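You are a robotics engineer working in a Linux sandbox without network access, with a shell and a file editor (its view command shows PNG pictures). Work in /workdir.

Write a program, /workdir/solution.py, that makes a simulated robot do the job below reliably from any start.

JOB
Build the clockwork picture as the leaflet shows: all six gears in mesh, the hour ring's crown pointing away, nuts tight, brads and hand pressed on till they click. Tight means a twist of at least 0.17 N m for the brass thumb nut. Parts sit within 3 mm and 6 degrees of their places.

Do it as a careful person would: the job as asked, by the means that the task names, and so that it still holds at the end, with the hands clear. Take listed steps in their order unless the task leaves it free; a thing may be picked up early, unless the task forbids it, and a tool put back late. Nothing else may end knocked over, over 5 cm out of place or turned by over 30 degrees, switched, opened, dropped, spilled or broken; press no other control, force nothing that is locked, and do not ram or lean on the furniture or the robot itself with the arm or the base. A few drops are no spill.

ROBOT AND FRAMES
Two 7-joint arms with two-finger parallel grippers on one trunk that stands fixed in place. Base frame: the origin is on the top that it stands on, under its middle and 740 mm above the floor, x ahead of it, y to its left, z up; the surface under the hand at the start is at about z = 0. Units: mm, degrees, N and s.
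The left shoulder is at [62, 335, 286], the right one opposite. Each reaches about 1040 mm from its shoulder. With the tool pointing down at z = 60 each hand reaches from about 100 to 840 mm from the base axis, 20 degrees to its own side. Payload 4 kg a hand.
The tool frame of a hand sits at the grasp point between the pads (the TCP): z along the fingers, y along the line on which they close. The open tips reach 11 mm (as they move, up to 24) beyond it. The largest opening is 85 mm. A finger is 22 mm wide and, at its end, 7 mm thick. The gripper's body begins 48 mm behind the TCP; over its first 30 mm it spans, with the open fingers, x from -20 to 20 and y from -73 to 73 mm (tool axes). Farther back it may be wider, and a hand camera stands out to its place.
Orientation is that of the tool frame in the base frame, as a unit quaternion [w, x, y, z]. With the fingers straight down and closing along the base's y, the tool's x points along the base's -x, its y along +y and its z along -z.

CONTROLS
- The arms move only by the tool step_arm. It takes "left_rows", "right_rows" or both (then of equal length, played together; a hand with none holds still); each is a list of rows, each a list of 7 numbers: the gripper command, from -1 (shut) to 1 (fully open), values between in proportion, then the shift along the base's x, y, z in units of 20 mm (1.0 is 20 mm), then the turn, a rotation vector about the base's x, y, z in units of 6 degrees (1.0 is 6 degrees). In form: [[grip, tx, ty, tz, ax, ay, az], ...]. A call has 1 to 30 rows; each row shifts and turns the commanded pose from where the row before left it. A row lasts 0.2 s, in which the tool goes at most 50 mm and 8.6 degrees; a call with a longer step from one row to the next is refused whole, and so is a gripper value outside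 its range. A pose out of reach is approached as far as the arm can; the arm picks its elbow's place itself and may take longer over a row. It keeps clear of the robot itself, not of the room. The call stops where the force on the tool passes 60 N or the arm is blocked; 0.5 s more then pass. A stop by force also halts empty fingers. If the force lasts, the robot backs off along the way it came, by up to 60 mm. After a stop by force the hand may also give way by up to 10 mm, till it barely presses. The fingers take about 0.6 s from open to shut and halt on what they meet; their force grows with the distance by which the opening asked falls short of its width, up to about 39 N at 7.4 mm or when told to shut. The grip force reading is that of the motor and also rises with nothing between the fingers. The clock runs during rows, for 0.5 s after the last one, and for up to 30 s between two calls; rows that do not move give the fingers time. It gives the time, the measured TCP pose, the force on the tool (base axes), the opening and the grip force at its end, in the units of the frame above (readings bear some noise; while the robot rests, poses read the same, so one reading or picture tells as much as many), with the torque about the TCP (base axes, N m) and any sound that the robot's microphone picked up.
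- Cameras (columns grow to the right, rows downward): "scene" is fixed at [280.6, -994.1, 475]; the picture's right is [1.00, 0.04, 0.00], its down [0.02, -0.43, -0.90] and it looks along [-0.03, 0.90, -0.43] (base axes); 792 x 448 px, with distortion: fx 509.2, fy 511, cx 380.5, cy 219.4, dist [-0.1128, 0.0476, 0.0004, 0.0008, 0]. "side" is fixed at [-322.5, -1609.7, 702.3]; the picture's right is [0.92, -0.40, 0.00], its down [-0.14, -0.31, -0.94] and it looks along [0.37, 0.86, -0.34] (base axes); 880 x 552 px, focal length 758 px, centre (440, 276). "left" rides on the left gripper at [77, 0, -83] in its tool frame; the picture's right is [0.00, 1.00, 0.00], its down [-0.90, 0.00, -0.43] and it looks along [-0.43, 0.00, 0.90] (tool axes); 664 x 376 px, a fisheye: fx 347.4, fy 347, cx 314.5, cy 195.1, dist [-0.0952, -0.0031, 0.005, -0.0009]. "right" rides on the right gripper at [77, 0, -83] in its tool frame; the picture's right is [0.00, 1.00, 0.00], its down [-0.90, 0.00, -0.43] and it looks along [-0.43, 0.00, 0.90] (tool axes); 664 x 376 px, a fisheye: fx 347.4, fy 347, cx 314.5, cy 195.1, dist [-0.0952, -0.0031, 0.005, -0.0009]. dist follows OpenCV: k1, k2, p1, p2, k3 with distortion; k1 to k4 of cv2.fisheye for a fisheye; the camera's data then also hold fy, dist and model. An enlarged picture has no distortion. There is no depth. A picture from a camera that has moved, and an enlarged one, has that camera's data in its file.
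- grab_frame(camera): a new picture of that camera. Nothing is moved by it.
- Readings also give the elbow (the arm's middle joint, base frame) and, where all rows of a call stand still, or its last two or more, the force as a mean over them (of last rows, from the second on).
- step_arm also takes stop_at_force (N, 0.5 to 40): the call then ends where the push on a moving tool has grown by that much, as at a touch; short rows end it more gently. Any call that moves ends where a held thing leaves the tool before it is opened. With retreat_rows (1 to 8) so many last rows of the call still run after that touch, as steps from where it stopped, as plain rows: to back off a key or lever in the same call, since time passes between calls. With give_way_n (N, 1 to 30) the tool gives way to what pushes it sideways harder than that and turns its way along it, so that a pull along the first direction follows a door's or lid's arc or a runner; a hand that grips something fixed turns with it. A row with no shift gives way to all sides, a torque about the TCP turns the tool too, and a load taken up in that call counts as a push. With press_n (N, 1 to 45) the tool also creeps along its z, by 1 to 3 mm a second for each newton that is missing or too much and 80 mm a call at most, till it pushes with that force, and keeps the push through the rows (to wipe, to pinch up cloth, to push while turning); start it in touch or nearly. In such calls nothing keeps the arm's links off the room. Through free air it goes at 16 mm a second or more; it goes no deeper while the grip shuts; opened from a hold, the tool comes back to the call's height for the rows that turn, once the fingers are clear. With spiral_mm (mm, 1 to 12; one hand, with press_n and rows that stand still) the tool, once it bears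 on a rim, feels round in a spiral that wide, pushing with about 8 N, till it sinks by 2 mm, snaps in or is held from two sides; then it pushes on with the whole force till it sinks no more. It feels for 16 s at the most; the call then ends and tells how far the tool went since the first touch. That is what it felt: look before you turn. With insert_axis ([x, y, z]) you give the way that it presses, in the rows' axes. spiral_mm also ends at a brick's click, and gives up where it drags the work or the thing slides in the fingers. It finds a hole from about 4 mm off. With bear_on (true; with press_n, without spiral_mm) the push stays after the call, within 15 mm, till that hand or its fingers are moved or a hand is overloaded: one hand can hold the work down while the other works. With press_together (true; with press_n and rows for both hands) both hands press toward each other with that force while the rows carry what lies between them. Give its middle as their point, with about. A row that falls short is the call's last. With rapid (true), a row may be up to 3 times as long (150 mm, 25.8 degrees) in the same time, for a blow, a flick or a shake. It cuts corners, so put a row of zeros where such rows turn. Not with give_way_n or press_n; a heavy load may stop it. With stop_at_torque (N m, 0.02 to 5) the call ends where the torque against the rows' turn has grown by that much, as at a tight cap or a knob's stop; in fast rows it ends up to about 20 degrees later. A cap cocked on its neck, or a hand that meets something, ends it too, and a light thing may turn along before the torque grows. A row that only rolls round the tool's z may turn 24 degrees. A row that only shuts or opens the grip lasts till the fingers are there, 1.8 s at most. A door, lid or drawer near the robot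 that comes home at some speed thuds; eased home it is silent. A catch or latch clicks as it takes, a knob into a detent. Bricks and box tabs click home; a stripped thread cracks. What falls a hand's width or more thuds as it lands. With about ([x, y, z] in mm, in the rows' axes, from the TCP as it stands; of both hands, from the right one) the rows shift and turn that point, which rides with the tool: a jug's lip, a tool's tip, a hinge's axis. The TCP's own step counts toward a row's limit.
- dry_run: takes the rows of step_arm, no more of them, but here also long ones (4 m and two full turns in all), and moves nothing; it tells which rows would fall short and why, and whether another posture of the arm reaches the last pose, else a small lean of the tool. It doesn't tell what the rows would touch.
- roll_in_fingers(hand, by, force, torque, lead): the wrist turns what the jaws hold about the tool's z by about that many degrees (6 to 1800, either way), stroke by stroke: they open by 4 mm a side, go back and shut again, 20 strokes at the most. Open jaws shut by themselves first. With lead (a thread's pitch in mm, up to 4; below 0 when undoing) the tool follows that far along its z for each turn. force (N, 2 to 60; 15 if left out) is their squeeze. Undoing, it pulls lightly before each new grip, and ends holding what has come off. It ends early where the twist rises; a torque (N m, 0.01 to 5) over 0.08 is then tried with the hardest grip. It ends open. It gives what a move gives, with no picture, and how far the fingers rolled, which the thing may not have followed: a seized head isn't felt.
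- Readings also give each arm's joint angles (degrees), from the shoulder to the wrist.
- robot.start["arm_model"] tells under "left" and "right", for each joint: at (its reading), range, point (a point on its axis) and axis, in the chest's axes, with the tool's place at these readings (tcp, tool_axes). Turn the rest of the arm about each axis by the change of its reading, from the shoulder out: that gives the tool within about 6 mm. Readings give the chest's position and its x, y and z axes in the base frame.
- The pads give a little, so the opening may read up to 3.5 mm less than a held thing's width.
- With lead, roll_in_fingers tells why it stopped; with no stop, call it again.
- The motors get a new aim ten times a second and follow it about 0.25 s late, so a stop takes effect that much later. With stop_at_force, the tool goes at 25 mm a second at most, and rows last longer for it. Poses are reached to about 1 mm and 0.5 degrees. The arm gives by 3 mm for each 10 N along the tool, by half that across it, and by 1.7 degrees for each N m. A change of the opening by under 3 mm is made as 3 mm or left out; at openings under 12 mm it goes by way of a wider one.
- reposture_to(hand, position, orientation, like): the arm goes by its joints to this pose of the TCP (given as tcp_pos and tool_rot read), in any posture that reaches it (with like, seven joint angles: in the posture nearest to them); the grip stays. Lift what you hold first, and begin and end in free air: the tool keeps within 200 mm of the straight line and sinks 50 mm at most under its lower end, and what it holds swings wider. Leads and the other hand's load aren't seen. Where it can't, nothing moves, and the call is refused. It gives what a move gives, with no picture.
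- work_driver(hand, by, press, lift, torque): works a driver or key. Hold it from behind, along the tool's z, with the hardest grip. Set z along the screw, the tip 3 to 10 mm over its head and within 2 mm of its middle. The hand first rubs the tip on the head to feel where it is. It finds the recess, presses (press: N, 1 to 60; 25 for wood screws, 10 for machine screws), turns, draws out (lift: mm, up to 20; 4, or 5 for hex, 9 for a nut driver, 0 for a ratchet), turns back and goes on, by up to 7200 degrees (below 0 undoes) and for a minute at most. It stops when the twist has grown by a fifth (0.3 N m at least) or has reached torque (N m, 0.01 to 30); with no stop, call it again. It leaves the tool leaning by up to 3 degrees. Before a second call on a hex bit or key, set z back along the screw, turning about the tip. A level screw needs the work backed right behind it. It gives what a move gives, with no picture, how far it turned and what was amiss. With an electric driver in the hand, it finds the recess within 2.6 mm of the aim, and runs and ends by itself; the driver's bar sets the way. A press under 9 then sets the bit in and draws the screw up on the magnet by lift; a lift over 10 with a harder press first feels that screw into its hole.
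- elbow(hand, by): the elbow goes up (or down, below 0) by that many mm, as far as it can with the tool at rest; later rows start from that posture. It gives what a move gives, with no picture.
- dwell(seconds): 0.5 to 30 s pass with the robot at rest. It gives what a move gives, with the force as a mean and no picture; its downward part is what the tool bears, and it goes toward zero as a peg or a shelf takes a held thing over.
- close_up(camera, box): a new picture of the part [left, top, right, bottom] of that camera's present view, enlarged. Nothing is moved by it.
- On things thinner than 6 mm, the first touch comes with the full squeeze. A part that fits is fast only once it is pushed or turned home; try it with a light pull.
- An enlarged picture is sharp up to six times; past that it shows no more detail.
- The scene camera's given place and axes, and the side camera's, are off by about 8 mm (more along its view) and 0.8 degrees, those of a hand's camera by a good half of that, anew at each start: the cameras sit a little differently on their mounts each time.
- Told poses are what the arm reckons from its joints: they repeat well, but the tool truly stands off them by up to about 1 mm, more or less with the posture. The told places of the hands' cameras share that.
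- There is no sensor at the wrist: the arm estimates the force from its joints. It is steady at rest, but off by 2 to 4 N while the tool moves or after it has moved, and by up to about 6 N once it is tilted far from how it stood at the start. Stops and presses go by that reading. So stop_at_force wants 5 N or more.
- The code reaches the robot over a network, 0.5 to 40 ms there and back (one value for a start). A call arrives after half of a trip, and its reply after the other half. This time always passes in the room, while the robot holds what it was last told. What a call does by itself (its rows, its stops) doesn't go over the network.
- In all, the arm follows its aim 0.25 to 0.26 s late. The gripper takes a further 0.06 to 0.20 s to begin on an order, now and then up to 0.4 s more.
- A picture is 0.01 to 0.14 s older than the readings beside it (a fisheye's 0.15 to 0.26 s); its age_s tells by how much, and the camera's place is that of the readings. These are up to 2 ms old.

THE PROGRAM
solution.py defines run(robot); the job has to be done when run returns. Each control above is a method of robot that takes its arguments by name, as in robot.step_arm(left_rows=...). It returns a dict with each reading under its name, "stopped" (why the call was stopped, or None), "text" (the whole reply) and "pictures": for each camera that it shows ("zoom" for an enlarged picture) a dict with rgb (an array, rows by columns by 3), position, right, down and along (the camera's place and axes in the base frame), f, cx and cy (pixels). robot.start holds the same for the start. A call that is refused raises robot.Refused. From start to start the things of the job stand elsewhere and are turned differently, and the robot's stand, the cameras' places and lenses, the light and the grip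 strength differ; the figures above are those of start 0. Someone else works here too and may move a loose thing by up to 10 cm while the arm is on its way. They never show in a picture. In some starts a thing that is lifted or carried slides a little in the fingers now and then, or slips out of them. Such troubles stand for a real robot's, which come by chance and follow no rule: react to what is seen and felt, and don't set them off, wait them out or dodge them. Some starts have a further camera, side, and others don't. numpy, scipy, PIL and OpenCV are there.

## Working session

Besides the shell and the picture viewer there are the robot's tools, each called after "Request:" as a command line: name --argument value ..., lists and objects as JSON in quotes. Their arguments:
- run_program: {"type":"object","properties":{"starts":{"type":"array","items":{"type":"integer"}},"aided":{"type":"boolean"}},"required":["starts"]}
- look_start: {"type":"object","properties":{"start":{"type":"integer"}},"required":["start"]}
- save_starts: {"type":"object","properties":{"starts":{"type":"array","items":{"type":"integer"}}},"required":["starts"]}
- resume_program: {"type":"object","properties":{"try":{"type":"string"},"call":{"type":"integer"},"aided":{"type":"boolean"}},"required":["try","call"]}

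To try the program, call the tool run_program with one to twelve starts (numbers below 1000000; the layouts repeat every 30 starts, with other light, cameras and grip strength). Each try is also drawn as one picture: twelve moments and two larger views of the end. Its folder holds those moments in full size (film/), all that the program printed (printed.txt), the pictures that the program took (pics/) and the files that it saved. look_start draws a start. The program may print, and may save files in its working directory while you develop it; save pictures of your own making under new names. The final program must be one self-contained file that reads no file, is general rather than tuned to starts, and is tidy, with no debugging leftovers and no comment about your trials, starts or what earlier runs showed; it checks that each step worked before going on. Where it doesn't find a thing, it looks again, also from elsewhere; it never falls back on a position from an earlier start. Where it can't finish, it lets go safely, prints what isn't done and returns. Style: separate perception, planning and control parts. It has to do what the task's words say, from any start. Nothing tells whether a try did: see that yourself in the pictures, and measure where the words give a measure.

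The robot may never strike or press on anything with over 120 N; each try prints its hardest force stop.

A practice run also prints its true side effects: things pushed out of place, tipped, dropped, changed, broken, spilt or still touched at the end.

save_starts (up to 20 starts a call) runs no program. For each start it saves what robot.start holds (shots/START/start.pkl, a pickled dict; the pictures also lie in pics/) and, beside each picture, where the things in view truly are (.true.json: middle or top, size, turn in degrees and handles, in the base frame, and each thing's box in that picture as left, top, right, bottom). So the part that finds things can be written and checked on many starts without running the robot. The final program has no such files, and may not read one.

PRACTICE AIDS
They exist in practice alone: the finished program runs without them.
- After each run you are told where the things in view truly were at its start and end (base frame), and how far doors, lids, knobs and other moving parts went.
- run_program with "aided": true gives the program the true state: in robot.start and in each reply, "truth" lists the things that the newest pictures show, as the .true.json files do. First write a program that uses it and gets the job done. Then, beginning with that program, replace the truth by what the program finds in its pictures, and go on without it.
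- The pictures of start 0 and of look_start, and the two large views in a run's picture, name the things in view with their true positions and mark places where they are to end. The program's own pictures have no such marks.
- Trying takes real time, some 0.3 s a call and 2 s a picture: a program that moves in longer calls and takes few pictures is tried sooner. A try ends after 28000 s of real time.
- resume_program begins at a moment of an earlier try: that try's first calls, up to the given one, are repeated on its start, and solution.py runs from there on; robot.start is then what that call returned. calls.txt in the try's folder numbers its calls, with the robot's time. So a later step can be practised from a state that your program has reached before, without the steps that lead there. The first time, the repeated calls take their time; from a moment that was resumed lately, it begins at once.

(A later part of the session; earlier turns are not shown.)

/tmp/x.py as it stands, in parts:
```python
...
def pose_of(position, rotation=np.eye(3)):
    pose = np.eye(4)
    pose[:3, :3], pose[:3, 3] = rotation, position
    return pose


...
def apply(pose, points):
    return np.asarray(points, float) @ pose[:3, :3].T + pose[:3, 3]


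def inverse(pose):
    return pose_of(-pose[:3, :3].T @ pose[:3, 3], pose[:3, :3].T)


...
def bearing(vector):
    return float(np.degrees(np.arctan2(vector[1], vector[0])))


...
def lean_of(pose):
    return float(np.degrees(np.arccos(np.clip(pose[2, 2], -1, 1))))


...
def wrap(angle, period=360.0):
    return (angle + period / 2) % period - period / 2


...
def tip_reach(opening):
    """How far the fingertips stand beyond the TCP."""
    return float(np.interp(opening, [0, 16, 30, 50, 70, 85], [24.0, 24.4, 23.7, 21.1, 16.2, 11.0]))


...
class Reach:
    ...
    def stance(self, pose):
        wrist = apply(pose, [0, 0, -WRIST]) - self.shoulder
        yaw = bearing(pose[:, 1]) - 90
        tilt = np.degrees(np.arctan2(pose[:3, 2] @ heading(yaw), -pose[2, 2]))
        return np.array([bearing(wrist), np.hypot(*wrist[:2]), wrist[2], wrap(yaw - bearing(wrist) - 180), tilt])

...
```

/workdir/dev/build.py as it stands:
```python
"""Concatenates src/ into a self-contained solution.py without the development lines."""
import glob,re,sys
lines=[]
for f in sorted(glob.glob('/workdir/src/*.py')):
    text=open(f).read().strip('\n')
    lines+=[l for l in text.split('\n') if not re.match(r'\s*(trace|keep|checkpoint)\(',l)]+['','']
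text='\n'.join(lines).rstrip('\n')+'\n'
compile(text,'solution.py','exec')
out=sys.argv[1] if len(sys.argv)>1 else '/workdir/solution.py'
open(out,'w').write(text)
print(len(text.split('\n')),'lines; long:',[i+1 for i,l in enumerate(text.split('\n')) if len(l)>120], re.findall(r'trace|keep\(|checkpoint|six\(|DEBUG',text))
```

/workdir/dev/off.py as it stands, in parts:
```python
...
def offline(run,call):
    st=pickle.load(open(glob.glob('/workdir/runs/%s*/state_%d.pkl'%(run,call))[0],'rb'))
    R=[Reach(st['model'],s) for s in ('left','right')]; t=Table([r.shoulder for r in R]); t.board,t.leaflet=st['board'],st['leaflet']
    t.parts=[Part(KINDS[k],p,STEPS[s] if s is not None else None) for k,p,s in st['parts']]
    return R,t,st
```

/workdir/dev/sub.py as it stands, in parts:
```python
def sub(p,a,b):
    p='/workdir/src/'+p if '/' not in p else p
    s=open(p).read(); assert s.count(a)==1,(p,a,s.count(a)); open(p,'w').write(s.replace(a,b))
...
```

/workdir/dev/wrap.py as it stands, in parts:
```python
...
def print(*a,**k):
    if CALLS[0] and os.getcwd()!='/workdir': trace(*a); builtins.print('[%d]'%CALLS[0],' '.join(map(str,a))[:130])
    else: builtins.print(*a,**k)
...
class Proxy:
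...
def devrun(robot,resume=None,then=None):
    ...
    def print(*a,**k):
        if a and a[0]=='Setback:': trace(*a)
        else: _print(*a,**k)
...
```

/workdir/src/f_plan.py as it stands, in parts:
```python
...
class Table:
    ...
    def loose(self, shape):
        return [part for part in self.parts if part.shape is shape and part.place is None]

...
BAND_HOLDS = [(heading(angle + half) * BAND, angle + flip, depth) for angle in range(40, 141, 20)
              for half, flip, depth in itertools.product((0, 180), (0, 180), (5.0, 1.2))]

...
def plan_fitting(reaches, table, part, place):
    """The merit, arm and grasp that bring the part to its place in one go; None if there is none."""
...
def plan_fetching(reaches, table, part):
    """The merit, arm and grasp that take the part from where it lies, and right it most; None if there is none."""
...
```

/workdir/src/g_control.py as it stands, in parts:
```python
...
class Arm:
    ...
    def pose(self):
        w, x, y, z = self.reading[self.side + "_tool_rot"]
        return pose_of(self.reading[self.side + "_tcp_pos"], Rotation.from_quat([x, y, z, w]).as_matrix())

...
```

```bash
cd /workdir && cat dev/wrap.py dev/off.py dev/tl.py dev/sub.py; ls runs/043_start15; grep -v "^    blob\|MISS" runs/043_start15/trace.txt | cut -c1-220 | tail -80
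```

```text
# development wrapper: tracing, checkpoints and resuming
exec(open('/workdir/dev/tl.py').read())
import pickle,os
DEBUG=False; LOG=[]; CALLS=[0]; CLOCK=[0]
import builtins
def trace(*a):
    with open('trace.txt','a') as f: builtins.print('[%d]'%CALLS[0],*[round(float(x),2) if isinstance(x,(float,np.floating)) else x for x in a],file=f)
def print(*a,**k):
    if CALLS[0] and os.getcwd()!='/workdir': trace(*a); builtins.print('[%d]'%CALLS[0],' '.join(map(str,a))[:130])
    else: builtins.print(*a,**k)
def plain(x):
    if isinstance(x,View): return {'view':{k:v for k,v in x.__dict__.items() if k!='tone'}}
    if isinstance(x,(list,tuple)): return [plain(y) for y in x]
    return x
def keep(*a): LOG.append(plain(a+(CALLS[0],)))
class Proxy:
    def __init__(s,r): s._r=r; s.start=r.start; s.Refused=r.Refused
    def __getattr__(s,n):
        f=getattr(s._r,n)
        def g(**k):
            CALLS[0]+=1; r=f(**k)
            if r.get('heard'): trace('    heard',r['heard'])
            return r
        return g
KINDS=list(KIT)
BUILDER=[None]
def checkpoint(b,name):
    BUILDER[0]=b
    t=b.table
    st=dict(board=t.board,leaflet=t.leaflet,strays=t.battens,parts=[(KINDS.index(p.shape),p.pose,STEPS.index(p.place) if p.place else None) for p in t.parts],
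        arms=[(a.mount,a.jaws,a.aim,{k:v for k,v in a.reading.items() if k not in('pictures','truth')}) for a in b.arms],busy=b.arms.index(b.busy) if b.busy else None,held=t.parts.index(b.held) if b.held else None,grasp=b.grasp,model=MODEL,done=[STEPS.index(p) for p in b.done],clicked=[a.clicked for a in b.arms],fixed=[p.fixed for p in t.parts],ready=b.ready)
    pickle.dump(st,open('state_%d.pkl'%CALLS[0],'wb')); trace('==',name,'t',max(a.reading['clock'] for a in b.arms))
def restore(robot,run,call,now=None):
    global MODEL
    st=pickle.load(open(glob.glob('/workdir/runs/%s*/state_%d.pkl'%(run,call))[0],'rb')); CALLS[0]=now or call
    MODEL=st['model']
    if now:
        robot.start={**robot.dwell(seconds=0.5),**MODEL}; b=Builder(robot); t=b.table; t.board,t.leaflet,t.battens=st['board'],st['leaflet'],st['strays']
        t.parts=[Part(KINDS[k],p,STEPS[s] if s is not None else None) for k,p,s in st['parts']]
        for a,x in zip(b.arms,st['arms']): a.mount=x[0]
        b.busy=min(b.arms,key=lambda a:a.aim[2,3]); return b
    robot.start={**max((a[3] for a in st['arms']),key=lambda r:r['clock']),**MODEL}
    b=Builder(robot); t=b.table; t.board,t.leaflet,t.battens=st['board'],st['leaflet'],st['strays']
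    t.parts=[Part(KINDS[k],p,STEPS[s] if s is not None else None) for k,p,s in st['parts']]
    for a,x in zip(b.arms,st['arms']): a.mount,a.jaws,a.aim=x[:3]
    b.busy=b.arms[st['busy']] if st['busy'] is not None else None; b.held=t.parts[st['held']] if st['held'] is not None else None; b.grasp=st['grasp']
    b.done=[STEPS[k] for k in st['done']] if 'done' in st else [p.place for p in t.parts if p.place]
    b.ready=st.get('ready',True)
    for p,f in zip(t.parts,st.get('fixed',[p.place is not None and p.place.fast and p.place in b.done for p in t.parts])): p.fixed=f
    for a,c in zip(b.arms,st.get('clicked',(False,False))): a.clicked=c
    return b
def devrun(robot,resume=None,then=None):
    global MODEL
    robot=Proxy(robot)
    try:
        if resume: b=restore(robot,*resume)
        else:
            MODEL={k:robot.start[k] for k in ('arm_model','chest position')}
            b=Builder(robot); b.get_ready(); b.find_everything()
        BUILDER[0]=b
        then(b) if then else b.build()
        b.withdraw(0); print('DONE', len(b.done))
    except Setback as why: print('GAVE UP',why)
    finally:
        pickle.dump(LOG,open('log.pkl','wb'))
def inject(chance,seed,fixed={},first=0,own=0.0):
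    """practice only: lets parts fall over or beside the board, to try the recovery"""
    rng=np.random.default_rng(seed); fired=set(); old=Builder.line_up
    def line_up(self,arm,place):
        k=STEPS.index(place)
        if k not in fired:
            fired.add(k); r=rng.random(); xy=rng.uniform(-1,1,2)*(BOARD_HALF+25)
            if rng.random()<own: xy=np.array(place.point)+rng.normal(0,2,2)
            if k in fixed or (r<chance and k>=first):
                xy=fixed.get(k,xy)
                if xy is None: self.rise(arm)
                else:
                    ending=leavings(arm.reach,self.table,self.held,self.grasp,endings(self.table,place))[0][1]
                    goal=at_height(ending@self.grasp,CARRY_HEIGHT); goal=moved(goal,(self.table.spot(xy,0)[:3,3]-ending[:3,3])*[1,1,0])
                    try: self.travel(arm,goal)
                    except Setback: return old(self,arm,place)
                arm.grip(self.held.width(self.grasp)+8); arm.grip(0)
                print('INJECT',k,place.shape.name,None if xy is None else np.round(xy))
                raise Setback('injected')
        return old(self,arm,place)
    Builder.line_up=line_up
_print=print
def quiet():
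    global print
    def print(*a,**k):
        if a and a[0]=='Setback:': trace(*a)
        else: _print(*a,**k)
def after_setback(steps=1):
    def then(b):
        global STEPS
        place=STEPS[len(b.done)]
        try: b.recover(place,0)
        except Setback as why: print('Setback:',why)
        STEPS=STEPS[:len(b.done)+steps]; b.build()
    return then
def juggle(spots):
    """practice only: lets the held part fall at each of these board points in turn"""
    spots=list(spots); old=Builder.line_up
    def line_up(self,arm,place):
        while spots:
            x,y,yaw=spots.pop(0)
            ending=leavings(arm.reach,self.table,self.held,self.grasp,endings(self.table,place))[0][1]
            goal=at_height(upright(self.table.spot((x,y),0)[:3,3],yaw_of(ending)+yaw)@self.grasp,CARRY_HEIGHT)
            try: self.travel(arm,goal)
            except Setback as why: trace('no way',why); continue
            arm.grip(self.held.width(self.grasp)+8); arm.grip(0)
            print('INJECT',place.shape.name,x,y,yaw); raise Setback('injected')
        return old(self,arm,place)
    Builder.line_up=line_up
exec(open('/workdir/dev/wrap.py').read())
def offline(run,call):
    st=pickle.load(open(glob.glob('/workdir/runs/%s*/state_%d.pkl'%(run,call))[0],'rb'))
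    R=[Reach(st['model'],s) for s in ('left','right')]; t=Table([r.shoulder for r in R]); t.board,t.leaflet=st['board'],st['leaflet']
    t.parts=[Part(KINDS[k],p,STEPS[s] if s is not None else None) for k,p,s in st['parts']]
    return R,t,st
import glob,json,sys,time
src=''.join(open(f).read() for f in sorted(glob.glob('/workdir/src/*.py')))
exec(compile(src,'src','exec'))
np.set_printoptions(precision=2,suppress=True,linewidth=170)
def load(f):
    p=json.load(open(f[:-4]+'.json')); p['rgb']=cv2.imread(f)[:,:,::-1].copy(); return p
def draw(v,shape,pose,im=None,col=(0,255,255)):
    im=v.rgb.copy() if im is None else im
    e=visible_edges(shape,pose,v)[0]; uv=v.project(apply(pose,e[:,:3])); ok=v.sees(uv)
    for (u,w),o in zip(uv,ok):
        if abs(u)<5000 and abs(w)<5000: cv2.circle(im,(int(u*16),int(w*16)),24,col if o else (255,0,0),-1,cv2.LINE_AA,4)
    return im
def sheet(ims,n,s,name='/workdir/pics/m.png'):
    out=[]
    for im in ims:
        k=s/max(im.shape[:2]); im=cv2.resize(im,None,fx=k,fy=k,interpolation=cv2.INTER_AREA); c=np.zeros((s,s,3),np.uint8); c[:im.shape[0],:im.shape[1]]=im[:s,:s]; out.append(c)
    while len(out)%n: out.append(np.zeros_like(out[0]))
    cv2.imwrite(name,np.vstack([np.hstack(out[i:i+n]) for i in range(0,len(out),n)])[:,:,::-1])
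def six(p): return np.r_[p[:3,3],turn_vector(p[:3,:3])]
TOLD=pose_of([77.2,-1.1,-81.7],Rotation.from_matrix(np.array([[0,1,0],[-.9033,0,-.429],[-.429,0,.9033]]).T).as_matrix())
def revive(x):
    if isinstance(x,dict) and 'view' in x:
        v=View.__new__(View); v.__dict__.update(x['view']); lit=v.rgb.max(axis=2)>6
        v.tone=np.sqrt(v.rgb.astype(np.float32)/np.float32(max(np.median(v.rgb[lit]),30)))*100; return v
    if isinstance(x,list): return [revive(y) for y in x]
    return x
def loadlog(run):
    import pickle
    return revive(pickle.load(open(glob.glob('/workdir/runs/%s*/log.pkl'%run)[0],'rb')))
def truth_of(start):
    T={}
    for f in glob.glob(f'/workdir/shots/{start}/pics/*.true.json'):
        for t in json.load(open(f))['things']: T[(t['name'],tuple(t['centre']))]=t
    return list(T.values())
def sub(p,a,b):
    p='/workdir/src/'+p if '/' not in p else p
    s=open(p).read(); assert s.count(a)==1,(p,a,s.count(a)); open(p,'w').write(s.replace(a,b))
def between(p,a,b,new):
    p='/workdir/src/'+p if '/' not in p else p
    s=open(p).read(); i=s.index(a); j=s.index(b,i) if b else len(s); open(p,'w').write(s[:i]+new+s[j:])
calls.txt
film
film.png
log.pkl
pics
printed.txt
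solution.py
state_426.pkl
state_436.pkl
state_452.pkl
state_457.pkl
state_463.pkl
state_469.pkl
state_474.pkl
state_480.pkl
state_485.pkl
state_491.pkl
state_499.pkl
state_505.pkl
state_511.pkl
state_517.pkl
state_522.pkl
state_529.pkl
state_537.pkl
state_541.pkl
state_545.pkl
state_550.pkl
state_556.pkl
state_564.pkl
trace.txt
[457]     feel [0.6 0.9 3.5] [0.3, 0.3, 1.9] stopped in row 12 (right hand): the force on the tool changed by as mu
[457] Setback: the fingers met something on their way down to the hour ring
[457] == setback t 911.9
[461]   lies hour ring right [300.83 -50.08  12.16 -15.33   3.5   28.31] 0.81 0.81 [  61.04  450.23   43.52 -113.41  -12.01]
[463]     feel [ 0.79 -0.11  2.67] [-0.2, -0.4, 1.9] stopped in row 11 (right hand): the force on the tool changed by as mu
[463] Setback: the fingers met something on their way down to the hour ring
[463] == setback t 926.7
[467]   lies hour ring right [300.67 -49.81  12.05 -14.86   3.68  28.49] 0.89 0.86 [ 68.84 479.77  20.45  58.62  24.82]
[469]     feel [-0.32  1.02  2.86] [-0.8, -1.1, 5.7] None
[469] Setback: the fingers met something on their way down to the hour ring
[469] == setback t 942.2
[472]   lies hour ring right [300.66 -50.21  12.21 -14.96   3.55  28.34] 0.81 0.57 [ 54.38 410.63  50.21  34.34   3.14]
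[474]     feel [-0.06  0.24  6.55] [-1.0, 0.5, 0.8] stopped in row 10 (right hand): the force on the tool changed by as mu
[474] Setback: the fingers met something on their way down to the hour ring
[474] == setback t 951.3
[478]   lies hour ring left [300.64 -50.47  12.23 -15.3    3.51  27.82] 0.87 0.87 [-54.97 395.82  48.62 -55.82  -2.13]
[480]     feel [ 0.03 -1.08  7.99] [-1.2, 0.4, 3.1] stopped in row 10 (left hand): the force on the tool changed by as muc
[480] Setback: the fingers met something on their way down to the hour ring
[480] == setback t 968.3
[483]   lies hour ring left [300.6  -50.37  12.27 -15.29   3.56  27.81] 0.85 0.85 [-52.37 407.94  49.23 -20.21  -2.91]
[485]     feel [-0.37  0.39  7.19] [-1.4, 0.7, 2.4] stopped in row 10 (left hand): the force on the tool changed by as muc
[485] Setback: the fingers met something on their way down to the hour ring
[485] == setback t 977.0
[489]   lies hour ring right [300.86 -49.84  12.13 -14.68   3.47  28.35] 0.83 0.69 [ 52.84 429.1   46.28  74.12   0.51]
[491]     feel [-0.01 -0.05  9.07] [-0.9, 1.3, 1.1] stopped in row 10 (right hand): the force on the tool changed by as mu
[491] Setback: the fingers met something on their way down to the hour ring
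[491] == setback t 994.2
[495]   lies hour ring left [300.57 -50.21  12.18 -15.27   3.32  27.87] 0.8 0.8 [-47.1  352.97  41.66 -44.3  -14.92]
[497]     feel [ 0.28 -0.4   2.42] [-0.6, 1.1, 5.0] None
[498]   opening 0.0 [ 1.48 -0.7   2.82]
[499] Setback: the fingers missed the hour ring
[499] == setback t 1013.5
[503]   lies hour ring right [305.64 -49.31  11.94 -14.38   3.25  28.4 ] 0.83 0.83 [ 53.52 418.43  59.14  53.97  14.92]
[505]     feel [0.08 0.23 3.07] [-2.3, -0.5, 8.3] None
[505] Setback: the fingers met something on their way down to the hour ring
[505] == setback t 1029.6
[509]   lies hour ring right [305.6  -49.23  12.08 -14.99   3.52  28.2 ] 0.85 0.85 [ 39.76 413.73  36.09 -92.1   16.44]
[511]     feel [0.97 0.04 9.13] [-0.4, 0.5, 1.6] stopped in row 9 (right hand): the force on the tool changed by as muc
[511] Setback: the fingers met something on their way down to the hour ring
[511] == setback t 1043.3
[515]   lies hour ring left [304.96 -48.76  12.3  -14.68   3.66  27.71] 0.88 0.52 [-51.75 412.35  59.21 -20.46 -14.62]
[517]     feel [-0.45  0.12  2.57] [-2.0, 0.7, 7.5] None
[517] Setback: the fingers met something on their way down to the hour ring
[517] == setback t 1060.9
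[520]   lies hour ring left [305.11 -49.19  12.08 -14.97   3.54  27.76] 0.88 0.88 [-60.1  482.4   43.99 -31.97  13.03]
[522]     feel [ 0.03 -0.11  8.05] [-2.9, -0.4, 2.3] stopped in row 10 (left hand): the force on the tool changed by as muc
[522] Setback: the fingers met something on their way down to the hour ring
[522] == setback t 1068.9
[527]   lies hour ring right [305.61 -48.81  11.8  -14.54   3.47  28.23] 0.86 0.86 [ 60.34 451.67  36.22  66.61  24.5 ]
[529]     feel [-0.88 -0.13  5.56] [-0.8, -1.4, 1.0] stopped in row 11 (right hand): the force on the tool changed by as mu
[529] Setback: the fingers met something on their way down to the hour ring
[529] == setback t 1092.8
[533]   lies hour ring left [305.66 -48.67  12.02 -14.82   3.63  27.75] 0.9 0.9 [-65.72 578.92  50.26 -25.81  20.22]
[535]     feel [ 0.25 -0.74  2.3 ] [-3.0, -2.1, 7.5] None
[536]   opening 0.0 [ 0.05 -0.64  2.4 ]
[537] Setback: the fingers missed the hour ring
[537] == setback t 1112.5
[537] Setback: the hour ring is out of reach
[537] == setback t 1112.5
[541]   lies hour ring right [293.64 -43.71  11.23 -13.41   3.06  27.17] 0.77 0.65 [ 57.16 477.13  41.22  11.45  14.09]
[541] Setback: the hour ring has moved
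[541] == setback t 1125.1
[543]   lies hour ring right [293.71 -44.06  11.27 -13.77   3.21  27.07] 0.79 0.63 [ 58.21 467.55  43.09   9.68  12.59]
[545]     feel [0.38 0.85 2.85] [-2.2, -0.7, 7.4] None
[545] Setback: the fingers met something on their way down to the hour ring
[545] == setback t 1131.3
[548]   lies hour ring right [293.85 -44.05  11.09 -13.54   3.11  27.19] 0.88 0.8 [ 60.96 458.03  42.74  45.77  13.46]
[550]     feel [ 0.17 -0.21  2.62] [-1.6, -0.6, 8.2] None
[550] Setback: the fingers met something on their way down to the hour ring
[550] == setback t 1140.6
[554]   lies hour ring right [293.51 -44.22  11.16 -14.02   2.98  27.02] 0.83 0.83 [  61.78  446.2    42.62 -115.25  -11.24]
[556]     feel [ 0.21 -0.07  4.81] [-1.8, -0.7, 1.3] stopped in row 11 (right hand): the force on the tool changed by as mu
[556] Setback: the fingers met something on their way down to the hour ring
[556] == setback t 1155.5
[560]   lies hour ring right [293.37 -43.67  10.92 -13.61   3.24  27.17] 0.88 0.86 [ 69.47 478.16  23.32  56.85  23.85]
[562]     feel [0.16 1.02 2.41] [-1.0, 0.4, 6.5] None
[563]   opening 0.0 [-0.44  1.32  1.41]
[564] Setback: the fingers missed the hour ring
[564] == setback t 1173.3
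[564] GAVE UP could not fit the hour ring
```

View /workdir/pics/m.png

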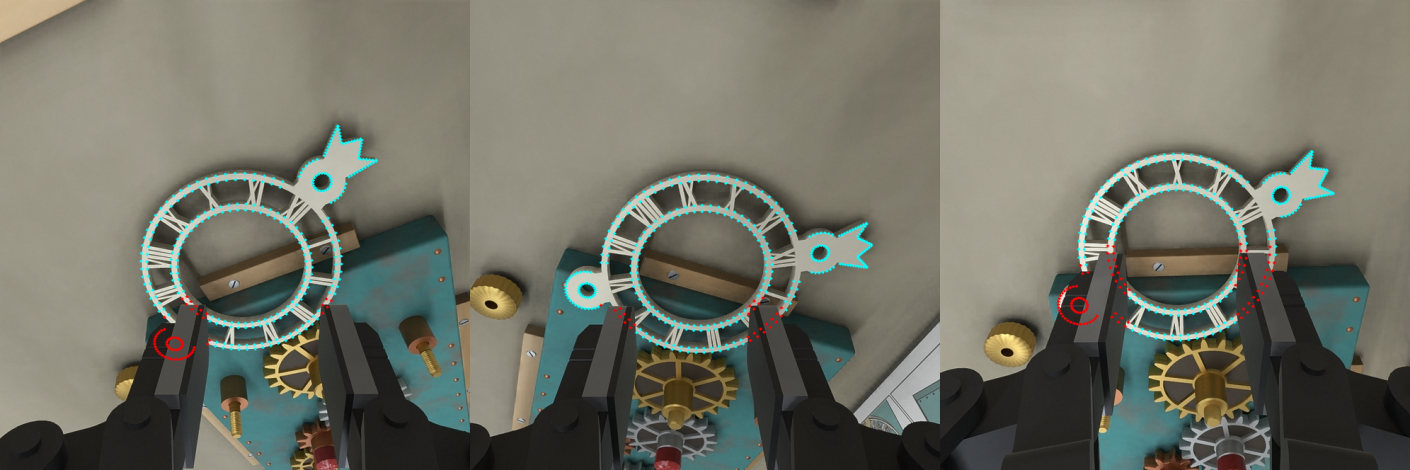

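```bash
cd /workdir && cat > dev/t18.py <<'E'
exec(open('/workdir/dev/off.py').read())
for c in (457,463,469,474,480,485,491,499,505,511,517,522,529,537,545,550,556,564):
    R,t,st=offline('043_start15',c)
    a=st['arms'][st['busy']]; side=('left','right')[st['busy']]; r=a[3]
    w,x,y,z=r[side+'_tool_rot']; P=pose_of(r[side+'_tcp_pos'],Rotation.from_quat([x,y,z,w]).as_matrix())
    ring=t.loose(RING)[0]; op=r[side+'_opening']; tip=tip_reach(op)
    g=inverse(ring.pose)@P
    m=apply(g,UP*tip)
    corners=np.array([[xx,s*(op/2+d),tip] for s in(-1,1) for xx in(-11,11) for d in (0,7)])
    W=apply(P,corners); L=apply(g,corners)
    print(c,'op %.1f'%op,'mid ang %.0f r %.1f z %.1f'%(bearing(m),np.hypot(*m[:2]),m[2]),'lowest z %.1f'%W[:,2].min(),'radii',np.hypot(L[::2,0],L[::2,1]).round(1),'board',apply(inverse(t.board),apply(P,UP*tip)).round(0),'tilt %.0f'%(180-lean_of(P)), 'ytilt %.1f'%np.degrees(np.arcsin(P[2,1])))
E
python dev/t18.py
```

```text
457 op 32.9 mid ang 78 r 35.6 z 4.4 lowest z 3.1 radii [29.3 49.2 29.8 49.5] board [-25. 184. -10.] tilt 15 ytilt -4.5
463 op 32.9 mid ang 101 r 34.7 z 5.0 lowest z 3.6 radii [48.6 28.9 48.6 28.8] board [-37. 177.  -8.] tilt 15 ytilt 9.4
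469 op 32.9 mid ang 99 r 36.3 z 5.2 lowest z 1.3 radii [30.3 49.8 30.5 49.9] board [-37. 179.  -8.] tilt 26 ytilt -9.3
474 op 32.9 mid ang 61 r 34.8 z 6.9 lowest z 8.9 radii [29.2 48.5 29.1 48.4] board [-14. 185.  -8.] tilt 3 ytilt 0.5
480 op 32.9 mid ang 39 r 33.6 z 7.0 lowest z 8.1 radii [47.7 28.8 47.  27.6] board [ -1. 181.  -7.] tilt 6 ytilt -5.7
485 op 32.9 mid ang 81 r 35.0 z 7.1 lowest z 7.7 radii [48.4 28.9 48.9 29.7] board [-26. 183.  -8.] tilt 6 ytilt 4.6
491 op 32.9 mid ang 102 r 34.8 z 6.9 lowest z 8.0 radii [29.9 48.9 28.4 48.1] board [-37. 178.  -6.] tilt 9 ytilt -9.3
499 op 32.9 mid ang 59 r 34.7 z 5.2 lowest z 4.9 radii [49.  29.6 48.1 28.1] board [-13. 185. -10.] tilt 15 ytilt -0.6
505 op 26.9 mid ang -101 r 36.4 z 5.2 lowest z 21.5 radii [49.2 28.7 49.2 28.7] board [  1. 119.   8.] tilt 15 ytilt -4.3
511 op 32.9 mid ang 101 r 34.3 z 10.1 lowest z 8.1 radii [46.7 29.3 47.2 30. ] board [-31. 179.  -3.] tilt 19 ytilt 8.7
517 op 25.9 mid ang -101 r 36.3 z 4.3 lowest z 21.2 radii [28.2 48.9 28.7 49.2] board [  0. 119.   7.] tilt 15 ytilt 4.3
522 op 32.9 mid ang 60 r 34.0 z 9.9 lowest z 10.0 radii [46.7 29.4 46.6 29.3] board [ -9. 186.  -5.] tilt 13 ytilt -0.6
529 op 25.7 mid ang -83 r 36.7 z 7.2 lowest z 18.9 radii [49.6 29.7 48.7 28.2] board [ 12. 124.   8.] tilt 26 ytilt -9.2
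537 op 25.9 mid ang -120 r 36.5 z 4.5 lowest z 21.9 radii [30.4 47.2 30.4 47.3] board [-11. 117.   8.] tilt 20 ytilt -0.5
545 op 32.9 mid ang 39 r 36.1 z 4.5 lowest z 3.0 radii [29.9 49.8 30.1 50. ] board [ -7. 189. -10.] tilt 14 ytilt 5.4
550 op 32.9 mid ang 80 r 34.9 z 4.4 lowest z 3.1 radii [29.2 48.9 28.9 48.7] board [-32. 189. -11.] tilt 14 ytilt -4.1
556 op 32.9 mid ang 102 r 34.7 z 5.1 lowest z 3.8 radii [48.3 28.4 48.8 29.2] board [-44. 183.  -9.] tilt 14 ytilt 8.4
564 op 33.1 mid ang 98 r 35.7 z 5.3 lowest z 1.5 radii [29.8 49.2 30.1 49.4] board [-43. 186.  -9.] tilt 25 ytilt -7.7
```

```bash
cd /workdir && python - <<'E'
exec(open('dev/sub.py').read())
sub('f_plan.py',"itertools.product((0, 180), (0, 180), (5.0, 1.2))]","itertools.product((0, 180), (90, -90), (5.0, 1.2))]")
E
cat > dev/t19.py <<'E'
exec(open('/workdir/dev/off.py').read())
R,t,st=offline('043_start15',452)
ring=t.loose(RING)[0]
t0=time.time(); p=plan_fetching(R,t,ring); print(time.time()-t0,p[0],p[1].sign,apply(p[2],UP*24),p[1].stance(ring.pose@p[2]),(ring.pose@p[2])[2,1])
print(plan_fitting(R,t,ring,STEPS[13]))
E
python dev/t19.py
```

```text
0.22971272468566895 28.76871515031536 -1.0 [-17.95  31.09   1.52] [ 61.47 436.6   47.    -1.98  12.65] 0.13776190970045862
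None
```

Request:
resume_program --try "042_start15" --call 424 --aided true

```text
start 15: the program ran to its end; ended at 1492 s after 130 calls; force stops 0; side effects: none; picture: runs/044_start15/film.png
truly, at the start (base frame, mm): largest brass gear middle [398.0, 212.0, 14.0], turned 107.0 degrees; large pewter gear middle [115.0, -465.0, 7.0], turned -59.0 degrees; smallest copper gear middle [502.0, 49.0, 7.0], turned 46.0 degrees; medium brass gear middle [251.0, -645.0, 7.0], turned -173.0 degrees; small pewter gear middle [532.0, -513.0, 7.0], turned 147.0 degrees; broad copper gear middle [378.0, -590.0, 7.0], turned 86.0 degrees; copper spacer middle [157.0, -149.0, 7.0], turned -89.0 degrees; copper spacer middle [146.0, -53.0, 7.0], turned 77.0 degrees; hour ring middle [265.0, 102.0, 12.0], turned 0.0 degrees; enamel brad middle [167.0, -592.0, 6.0], turned 137.0 degrees; enamel brad middle [312.0, -477.0, 6.0], turned 114.0 degrees; enamel brad middle [353.0, -522.0, 6.0], turned 159.0 degrees; enamel brad middle [188.0, -419.0, 6.0], turned -30.0 degrees; enamel brad middle [286.0, 225.0, 6.0], turned 157.0 degrees; brass thumb nut middle [208.0, -114.0, 7.0], turned -87.0 degrees; brass thumb nut middle [136.0, 146.0, 7.0], turned -97.0 degrees
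truly, at the end (base frame, mm): largest brass gear middle [315.0, -128.0, 34.0], turned 169.0 degrees; large pewter gear middle [327.0, -185.0, 27.0], turned 39.0 degrees; smallest copper gear middle [292.0, -210.0, 27.0], turned 47.0 degrees; medium brass gear middle [283.0, -245.0, 27.0], turned 106.0 degrees; small pewter gear middle [321.0, -257.0, 27.0], turned -148.0 degrees; broad copper gear middle [347.0, -291.0, 27.0], turned 98.0 degrees; copper spacer middle [263.0, -128.0, 25.0], turned 76.0 degrees; copper spacer middle [368.0, -129.0, 25.0], turned -152.0 degrees; hour ring middle [322.0, -128.0, 35.0], turned -90.0 degrees; enamel brad middle [321.0, -257.0, 40.0], turned -150.0 degrees; enamel brad middle [292.0, -209.0, 40.0], turned -165.0 degrees; enamel brad middle [327.0, -185.0, 40.0], turned -47.0 degrees; enamel brad middle [347.0, -291.0, 40.0], turned -105.0 degrees; enamel brad middle [283.0, -245.0, 40.0], turned -180.0 degrees; brass thumb nut middle [208.0, -114.0, 7.0], turned -87.0 degrees; brass thumb nut middle [136.0, 146.0, 7.0], turned -97.0 degrees
[436] INJECT hour ring -10 148 30
[436] Setback: injected
[483] INJECT hour ring 5 120 10
[483] Setback: injected
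[515] INJECT hour ring 0 95 0
[515] Setback: injected
[549] INJECT hour ring 1 73 0
[549] Setback: injected
[554] DONE 14
```

```bash
cd /workdir && grep -v "^    blob\|MISS" runs/044_start15/trace.txt | cut -c1-170 | tail -90
```

```text
[443]     blob [266.  69.] 40.31 None None
[444]       fits hour ring [(16, 97, 8, 0.13, 0.08), (17, 51, 22, 0.12, 0.09), (17, 88, 8, 0.12, 0.08), (16, 94, 8, 0.12, 0.08)]
[444]     blob [267.88 118.  ] 40.32 None None
[445]     blob [ 52. -24.] 17.2 None None
[446]     blob [ -47. -269.] 14.21 None None
[447]       fits hour ring [(16, 89, 17, 0.33, 0.16), (16, 105, 22, 0.29, 0.16), (16, -93, 17, 0.27, 0.16), (16, 31, 17, 0.29, 0.15)]
[447]     blob [683. 340.] 37.22 None None
[448]     blob [705. 397.] 21.21 None None
[448]     covered [([-12.0, 114.0], 0.48), ([-56.0, 122.0], 0.46)]
[448]     spots [([700.0, 400.0], 0.94), ([16.0, -238.0], 0.93), ([686.0, 364.0], 0.92), ([16.0, -206.0], 0.92)]
[449]       fits hour ring [(17, 89, 26, 0.48, 0.48), (17, 88, 26, 0.48, 0.48), (8, 76, 14, 0.45, 0.45), (17, 96, 25, 0.4, 0.4)]
[450]       fits hour ring [(17, 90, 26, 0.47, 0.47), (17, 91, 26, 0.44, 0.44), (8, 75, 14, 0.42, 0.42), (17, 96, 25, 0.39, 0.39)]
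[451]       fits hour ring [(16, 110, 16, 0.34, 0.2), (16, 140, 8, 0.34, 0.2), (16, -156, 16, 0.33, 0.18), (0, 102, 0, 0.32, 0.19)]
[452]       fits hour ring [(16, -139, 8, 0.19, 0.1), (16, -80, 8, 0.15, 0.09), (17, -151, 8, 0.14, 0.09), (16, -27, 13, 0.15, 0.08)]
[453]       fits hour ring [(16, 91, 16, 0.32, 0.19), (17, -155, 8, 0.27, 0.19), (16, -46, 8, 0.27, 0.19), (16, 92, 12, 0.31, 0.16)]
[454]       fits hour ring [(15, -161, 8, 0.15, 0.15), (15, -36, 8, 0.12, 0.11), (16, 11, 8, 0.12, 0.09), (16, -89, 12, 0.11, 0.09)]
[457]       fits hour ring [(16, 93, 13, 0.82, 0.79), (16, 93, 13, 0.82, 0.79), (16, 91, 13, 0.86, 0.74), (16, 93, 13, 0.81, 0.79)]
[457]     blob [317. -34.] 58.69 hour ring [302.84 -52.28  13.39 -15.6    3.41  29.88]
[458]       fits hour ring [(17, 97, 17, 0.1, 0.07), (17, 79, 8, 0.09, 0.07), (16, -156, 17, 0.09, 0.06), (16, 96, 8, 0.08, 0.07)]
[458]     blob [267.95  71.  ] 42.06 None None
[459]       fits hour ring [(16, 99, 8, 0.09, 0.07), (17, 84, 8, 0.09, 0.06), (17, 94, 17, 0.09, 0.06), (16, 27, 8, 0.1, 0.05)]
[459]     blob [256. 115.] 30.81 None None
[460]       fits hour ring [(16, -177, 17, 0.26, 0.16), (15, -152, 8, 0.2, 0.2), (15, 43, 17, 0.19, 0.19), (16, -132, 8, 0.18, 0.18)]
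[460]     blob [-78.5  109.01] 48.65 None None
[463]   lies hour ring right [302.61 -51.89  12.91 -14.66   3.79  30.34] 0.85 0.85 [ 61.77 438.32  45.39  -0.7   13.53]
[465]     feel [ 0.27 -0.46 -0.01] [-1.5, -1.0, -0.2] None
[466]   opening 18.7 [ 0.17 -0.36 -0.01]
[466]   resting [435.72  99.54   0.  ] 0.0 [ 52.72 570.82  49.49   4.77   0.86]
[470]     feel [0.64 0.73 3.26] [-1.4, -0.2, 3.5] None
[475]   lies hour ring left [435.85  99.12   0.2    0.    -0.04  28.28] 0.83 0.83 [-38.49 416.29  49.32  68.49   0.  ]
[477]     feel [ 0.39  0.52 -0.82] [-2.1, -1.2, 2.6] None
[478]   opening 19.9 [ 0.39  0.52 -0.72]
[479]   held [56.82  0.1  24.42] [-0.39 -0.35  0.13 -0.02  0.17  0.17] 0.81 0.78
[483] INJECT hour ring 5 120 10
[483] Setback: injected
[483] == setback t 1106.9
[487]       fits hour ring [(17, 85, 17, 0.18, 0.18), (16, 29, 17, 0.18, 0.18), (16, -32, 25, 0.18, 0.17), (16, 174, 22, 0.18, 0.16)]
[487]     blob [399.57 -65.47] 46.23 None None
[488]       fits hour ring [(18, 90, 14, 0.91, 0.65), (18, 90, 14, 0.89, 0.66), (18, 90, 14, 0.81, 0.59), (18, 90, 14, 0.79, 0.59)]
[488]     blob [325. -42.] 32.02 hour ring [322.65 -60.23  13.98 -18.05   3.36  20.62]
[489]       fits hour ring [(16, 150, 25, 0.13, 0.09), (15, 78, 8, 0.12, 0.09), (16, 96, 8, 0.12, 0.09), (16, 91, 8, 0.12, 0.09)]
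[489]     blob [267.  70.] 41.19 None None
[490]       fits hour ring [(16, 92, 17, 0.13, 0.1), (16, 139, 21, 0.12, 0.11), (16, 81, 17, 0.14, 0.09), (18, 100, 17, 0.14, 0.09)]
[490]     blob [267. 115.] 41.01 None None
[491]     blob [ 48. -34.] 11.66 None None
[492]       fits hour ring [(16, 53, 17, 0.33, 0.19), (16, 87, 16, 0.31, 0.2), (16, 112, 25, 0.31, 0.17), (16, -45, 17, 0.28, 0.19)]
[492]     blob [700.32 350.74] 45.41 None None
[495]   lies hour ring right [322.52 -60.25  14.36 -17.86   3.22  20.93] 0.83 0.83 [ 59.35 460.95  39.92  -7.11  14.65]
[497]     feel [ 0.03  0.04 -1.41] [-1.0, -0.6, -1.3] None
[498]   opening 19.2 [-0.07  0.04 -1.41]
[498]   resting [435.72  99.54   0.  ] 0.0 [ 52.57 575.31  48.5   -7.43   0.11]
[502]     feel [0.06 0.08 2.29] [-1.4, -0.2, 3.6] None
[507]   lies hour ring left [434.82  99.78   0.22   0.    -0.05  14.12] 0.82 0.82 [-37.46 403.23  49.32  52.46   0.  ]
[509]     feel [0.14 0.25 0.66] [-1.1, -1.3, 3.2] None
[510]   opening 19.9 [0.24 0.25 0.76]
[511]   held [57.32 -0.02 25.42] [ 0.18  0.01  0.02 -0.03  0.16  0.37] 0.83 0.8
[515] INJECT hour ring 0 95 0
[515] Setback: injected
[515] == setback t 1272.2
[519]       fits hour ring [(16, 110, 21, 0.18, 0.12), (17, -109, 25, 0.16, 0.12), (17, 9, 8, 0.16, 0.12), (16, -7, 17, 0.17, 0.12)]
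[519]     blob [416. -69.] 43.19 None None
[520]     blob [356.88 -43.  ] 17.15 None None
[521]       fits hour ring [(17, 90, 14, 0.93, 0.77), (17, 90, 14, 0.8, 0.75), (17, 90, 13, 0.74, 0.59), (17, 90, 13, 0.69, 0.62)]
[521]     blob [287.02 -48.  ] 45.02 hour ring [307.35 -57.23  13.64 -17.38  -0.58  -3.4 ]
[522]       fits hour ring [(16, 98, 17, 0.16, 0.11), (16, 135, 16, 0.12, 0.12), (16, 83, 8, 0.13, 0.09), (16, 80, 17, 0.12, 0.1)]
[522]     blob [266.  69.] 40.31 None None
[523]       fits hour ring [(16, 134, 16, 0.14, 0.14), (16, 98, 8, 0.14, 0.1), (16, 93, 8, 0.13, 0.11), (16, 95, 8, 0.14, 0.09)]
[523]     blob [267.02 114.  ] 41.02 None None
[524]       fits hour ring [(16, -173, 17, 0.19, 0.12), (16, -151, 17, 0.19, 0.12), (16, 180, 8, 0.15, 0.15), (16, -174, 8, 0.18, 0.12)]
[524]     blob [ -72. -108.] 44.41 None None
[525]       fits hour ring [(16, 150, 17, 0.22, 0.22), (16, 177, 17, 0.2, 0.2), (16, 147, 8, 0.2, 0.2), (16, -150, 8, 0.2, 0.2)]
[525]     blob [-105. -240.] 82.54 None None
[526]       fits hour ring [(16, 18, 17, 0.28, 0.28), (16, 60, 16, 0.26, 0.26), (16, -83, 8, 0.25, 0.25), (16, -89, 17, 0.24, 0.24)]
[526]     blob [703.3  347.63] 46.96 None None
[529]   lies hour ring right [306.83 -57.11  13.6  -17.34  -0.48  -3.15] 0.78 0.69 [  54.98  480.51   41.87 -109.68  -14.37]
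[531]     feel [-0.63 -0.34 -1.29] [-1.6, -0.2, -0.1] None
[532]   opening 18.7 [-0.63 -0.14 -1.19]
[532]   resting [435.72  99.54   0.  ] 0.0 [ 52.38 567.85  48.72   2.14   0.03]
[536]     feel [0.46 0.21 2.08] [-2.8, -0.3, 4.2] None
[541]   lies hour ring left [435.35  98.26   0.08   0.07  -0.05 102.86] 0.86 0.86 [-25.86 400.86  49.32 -49.14   0.  ]
[543]     feel [ 0.64 -0.42 -0.2 ] [-1.6, -0.9, 1.4] None
[544]   opening 19.9 [ 0.64 -0.32 -0.2 ]
[545]   held [57.05  0.7  24.7 ] [-0.25 -0.34  0.02  0.05 -0.12  0.53] 0.86 0.79
[549] INJECT hour ring 1 73 0
[549] Setback: injected
[549] == setback t 1483.7
[551]   seat [ 0.99  0.28  0.14  0.36 -0.31 -0.22] 0.8 0.8
[552]   board [ 315.29 -199.85   17.84    0.02    0.02   -0.17]
[553]   seat [ 0.44  0.05  0.16  0.29 -0.34 -0.02] 0.81 0.81
[554] DONE 14
```

```bash
cd /workdir && python dev/build.py dev/solution_v044.py && cat > solution.py <<'E'
exec(open('/workdir/dev/wrap.py').read())
def run(robot):
    devrun(robot)
E
df -h /workdir | tail -1; du -sh runs
```

```text
1924 lines; long: [] []
/dev/vda        252G  3.4G   78G   5% /
2.0G	runs
```

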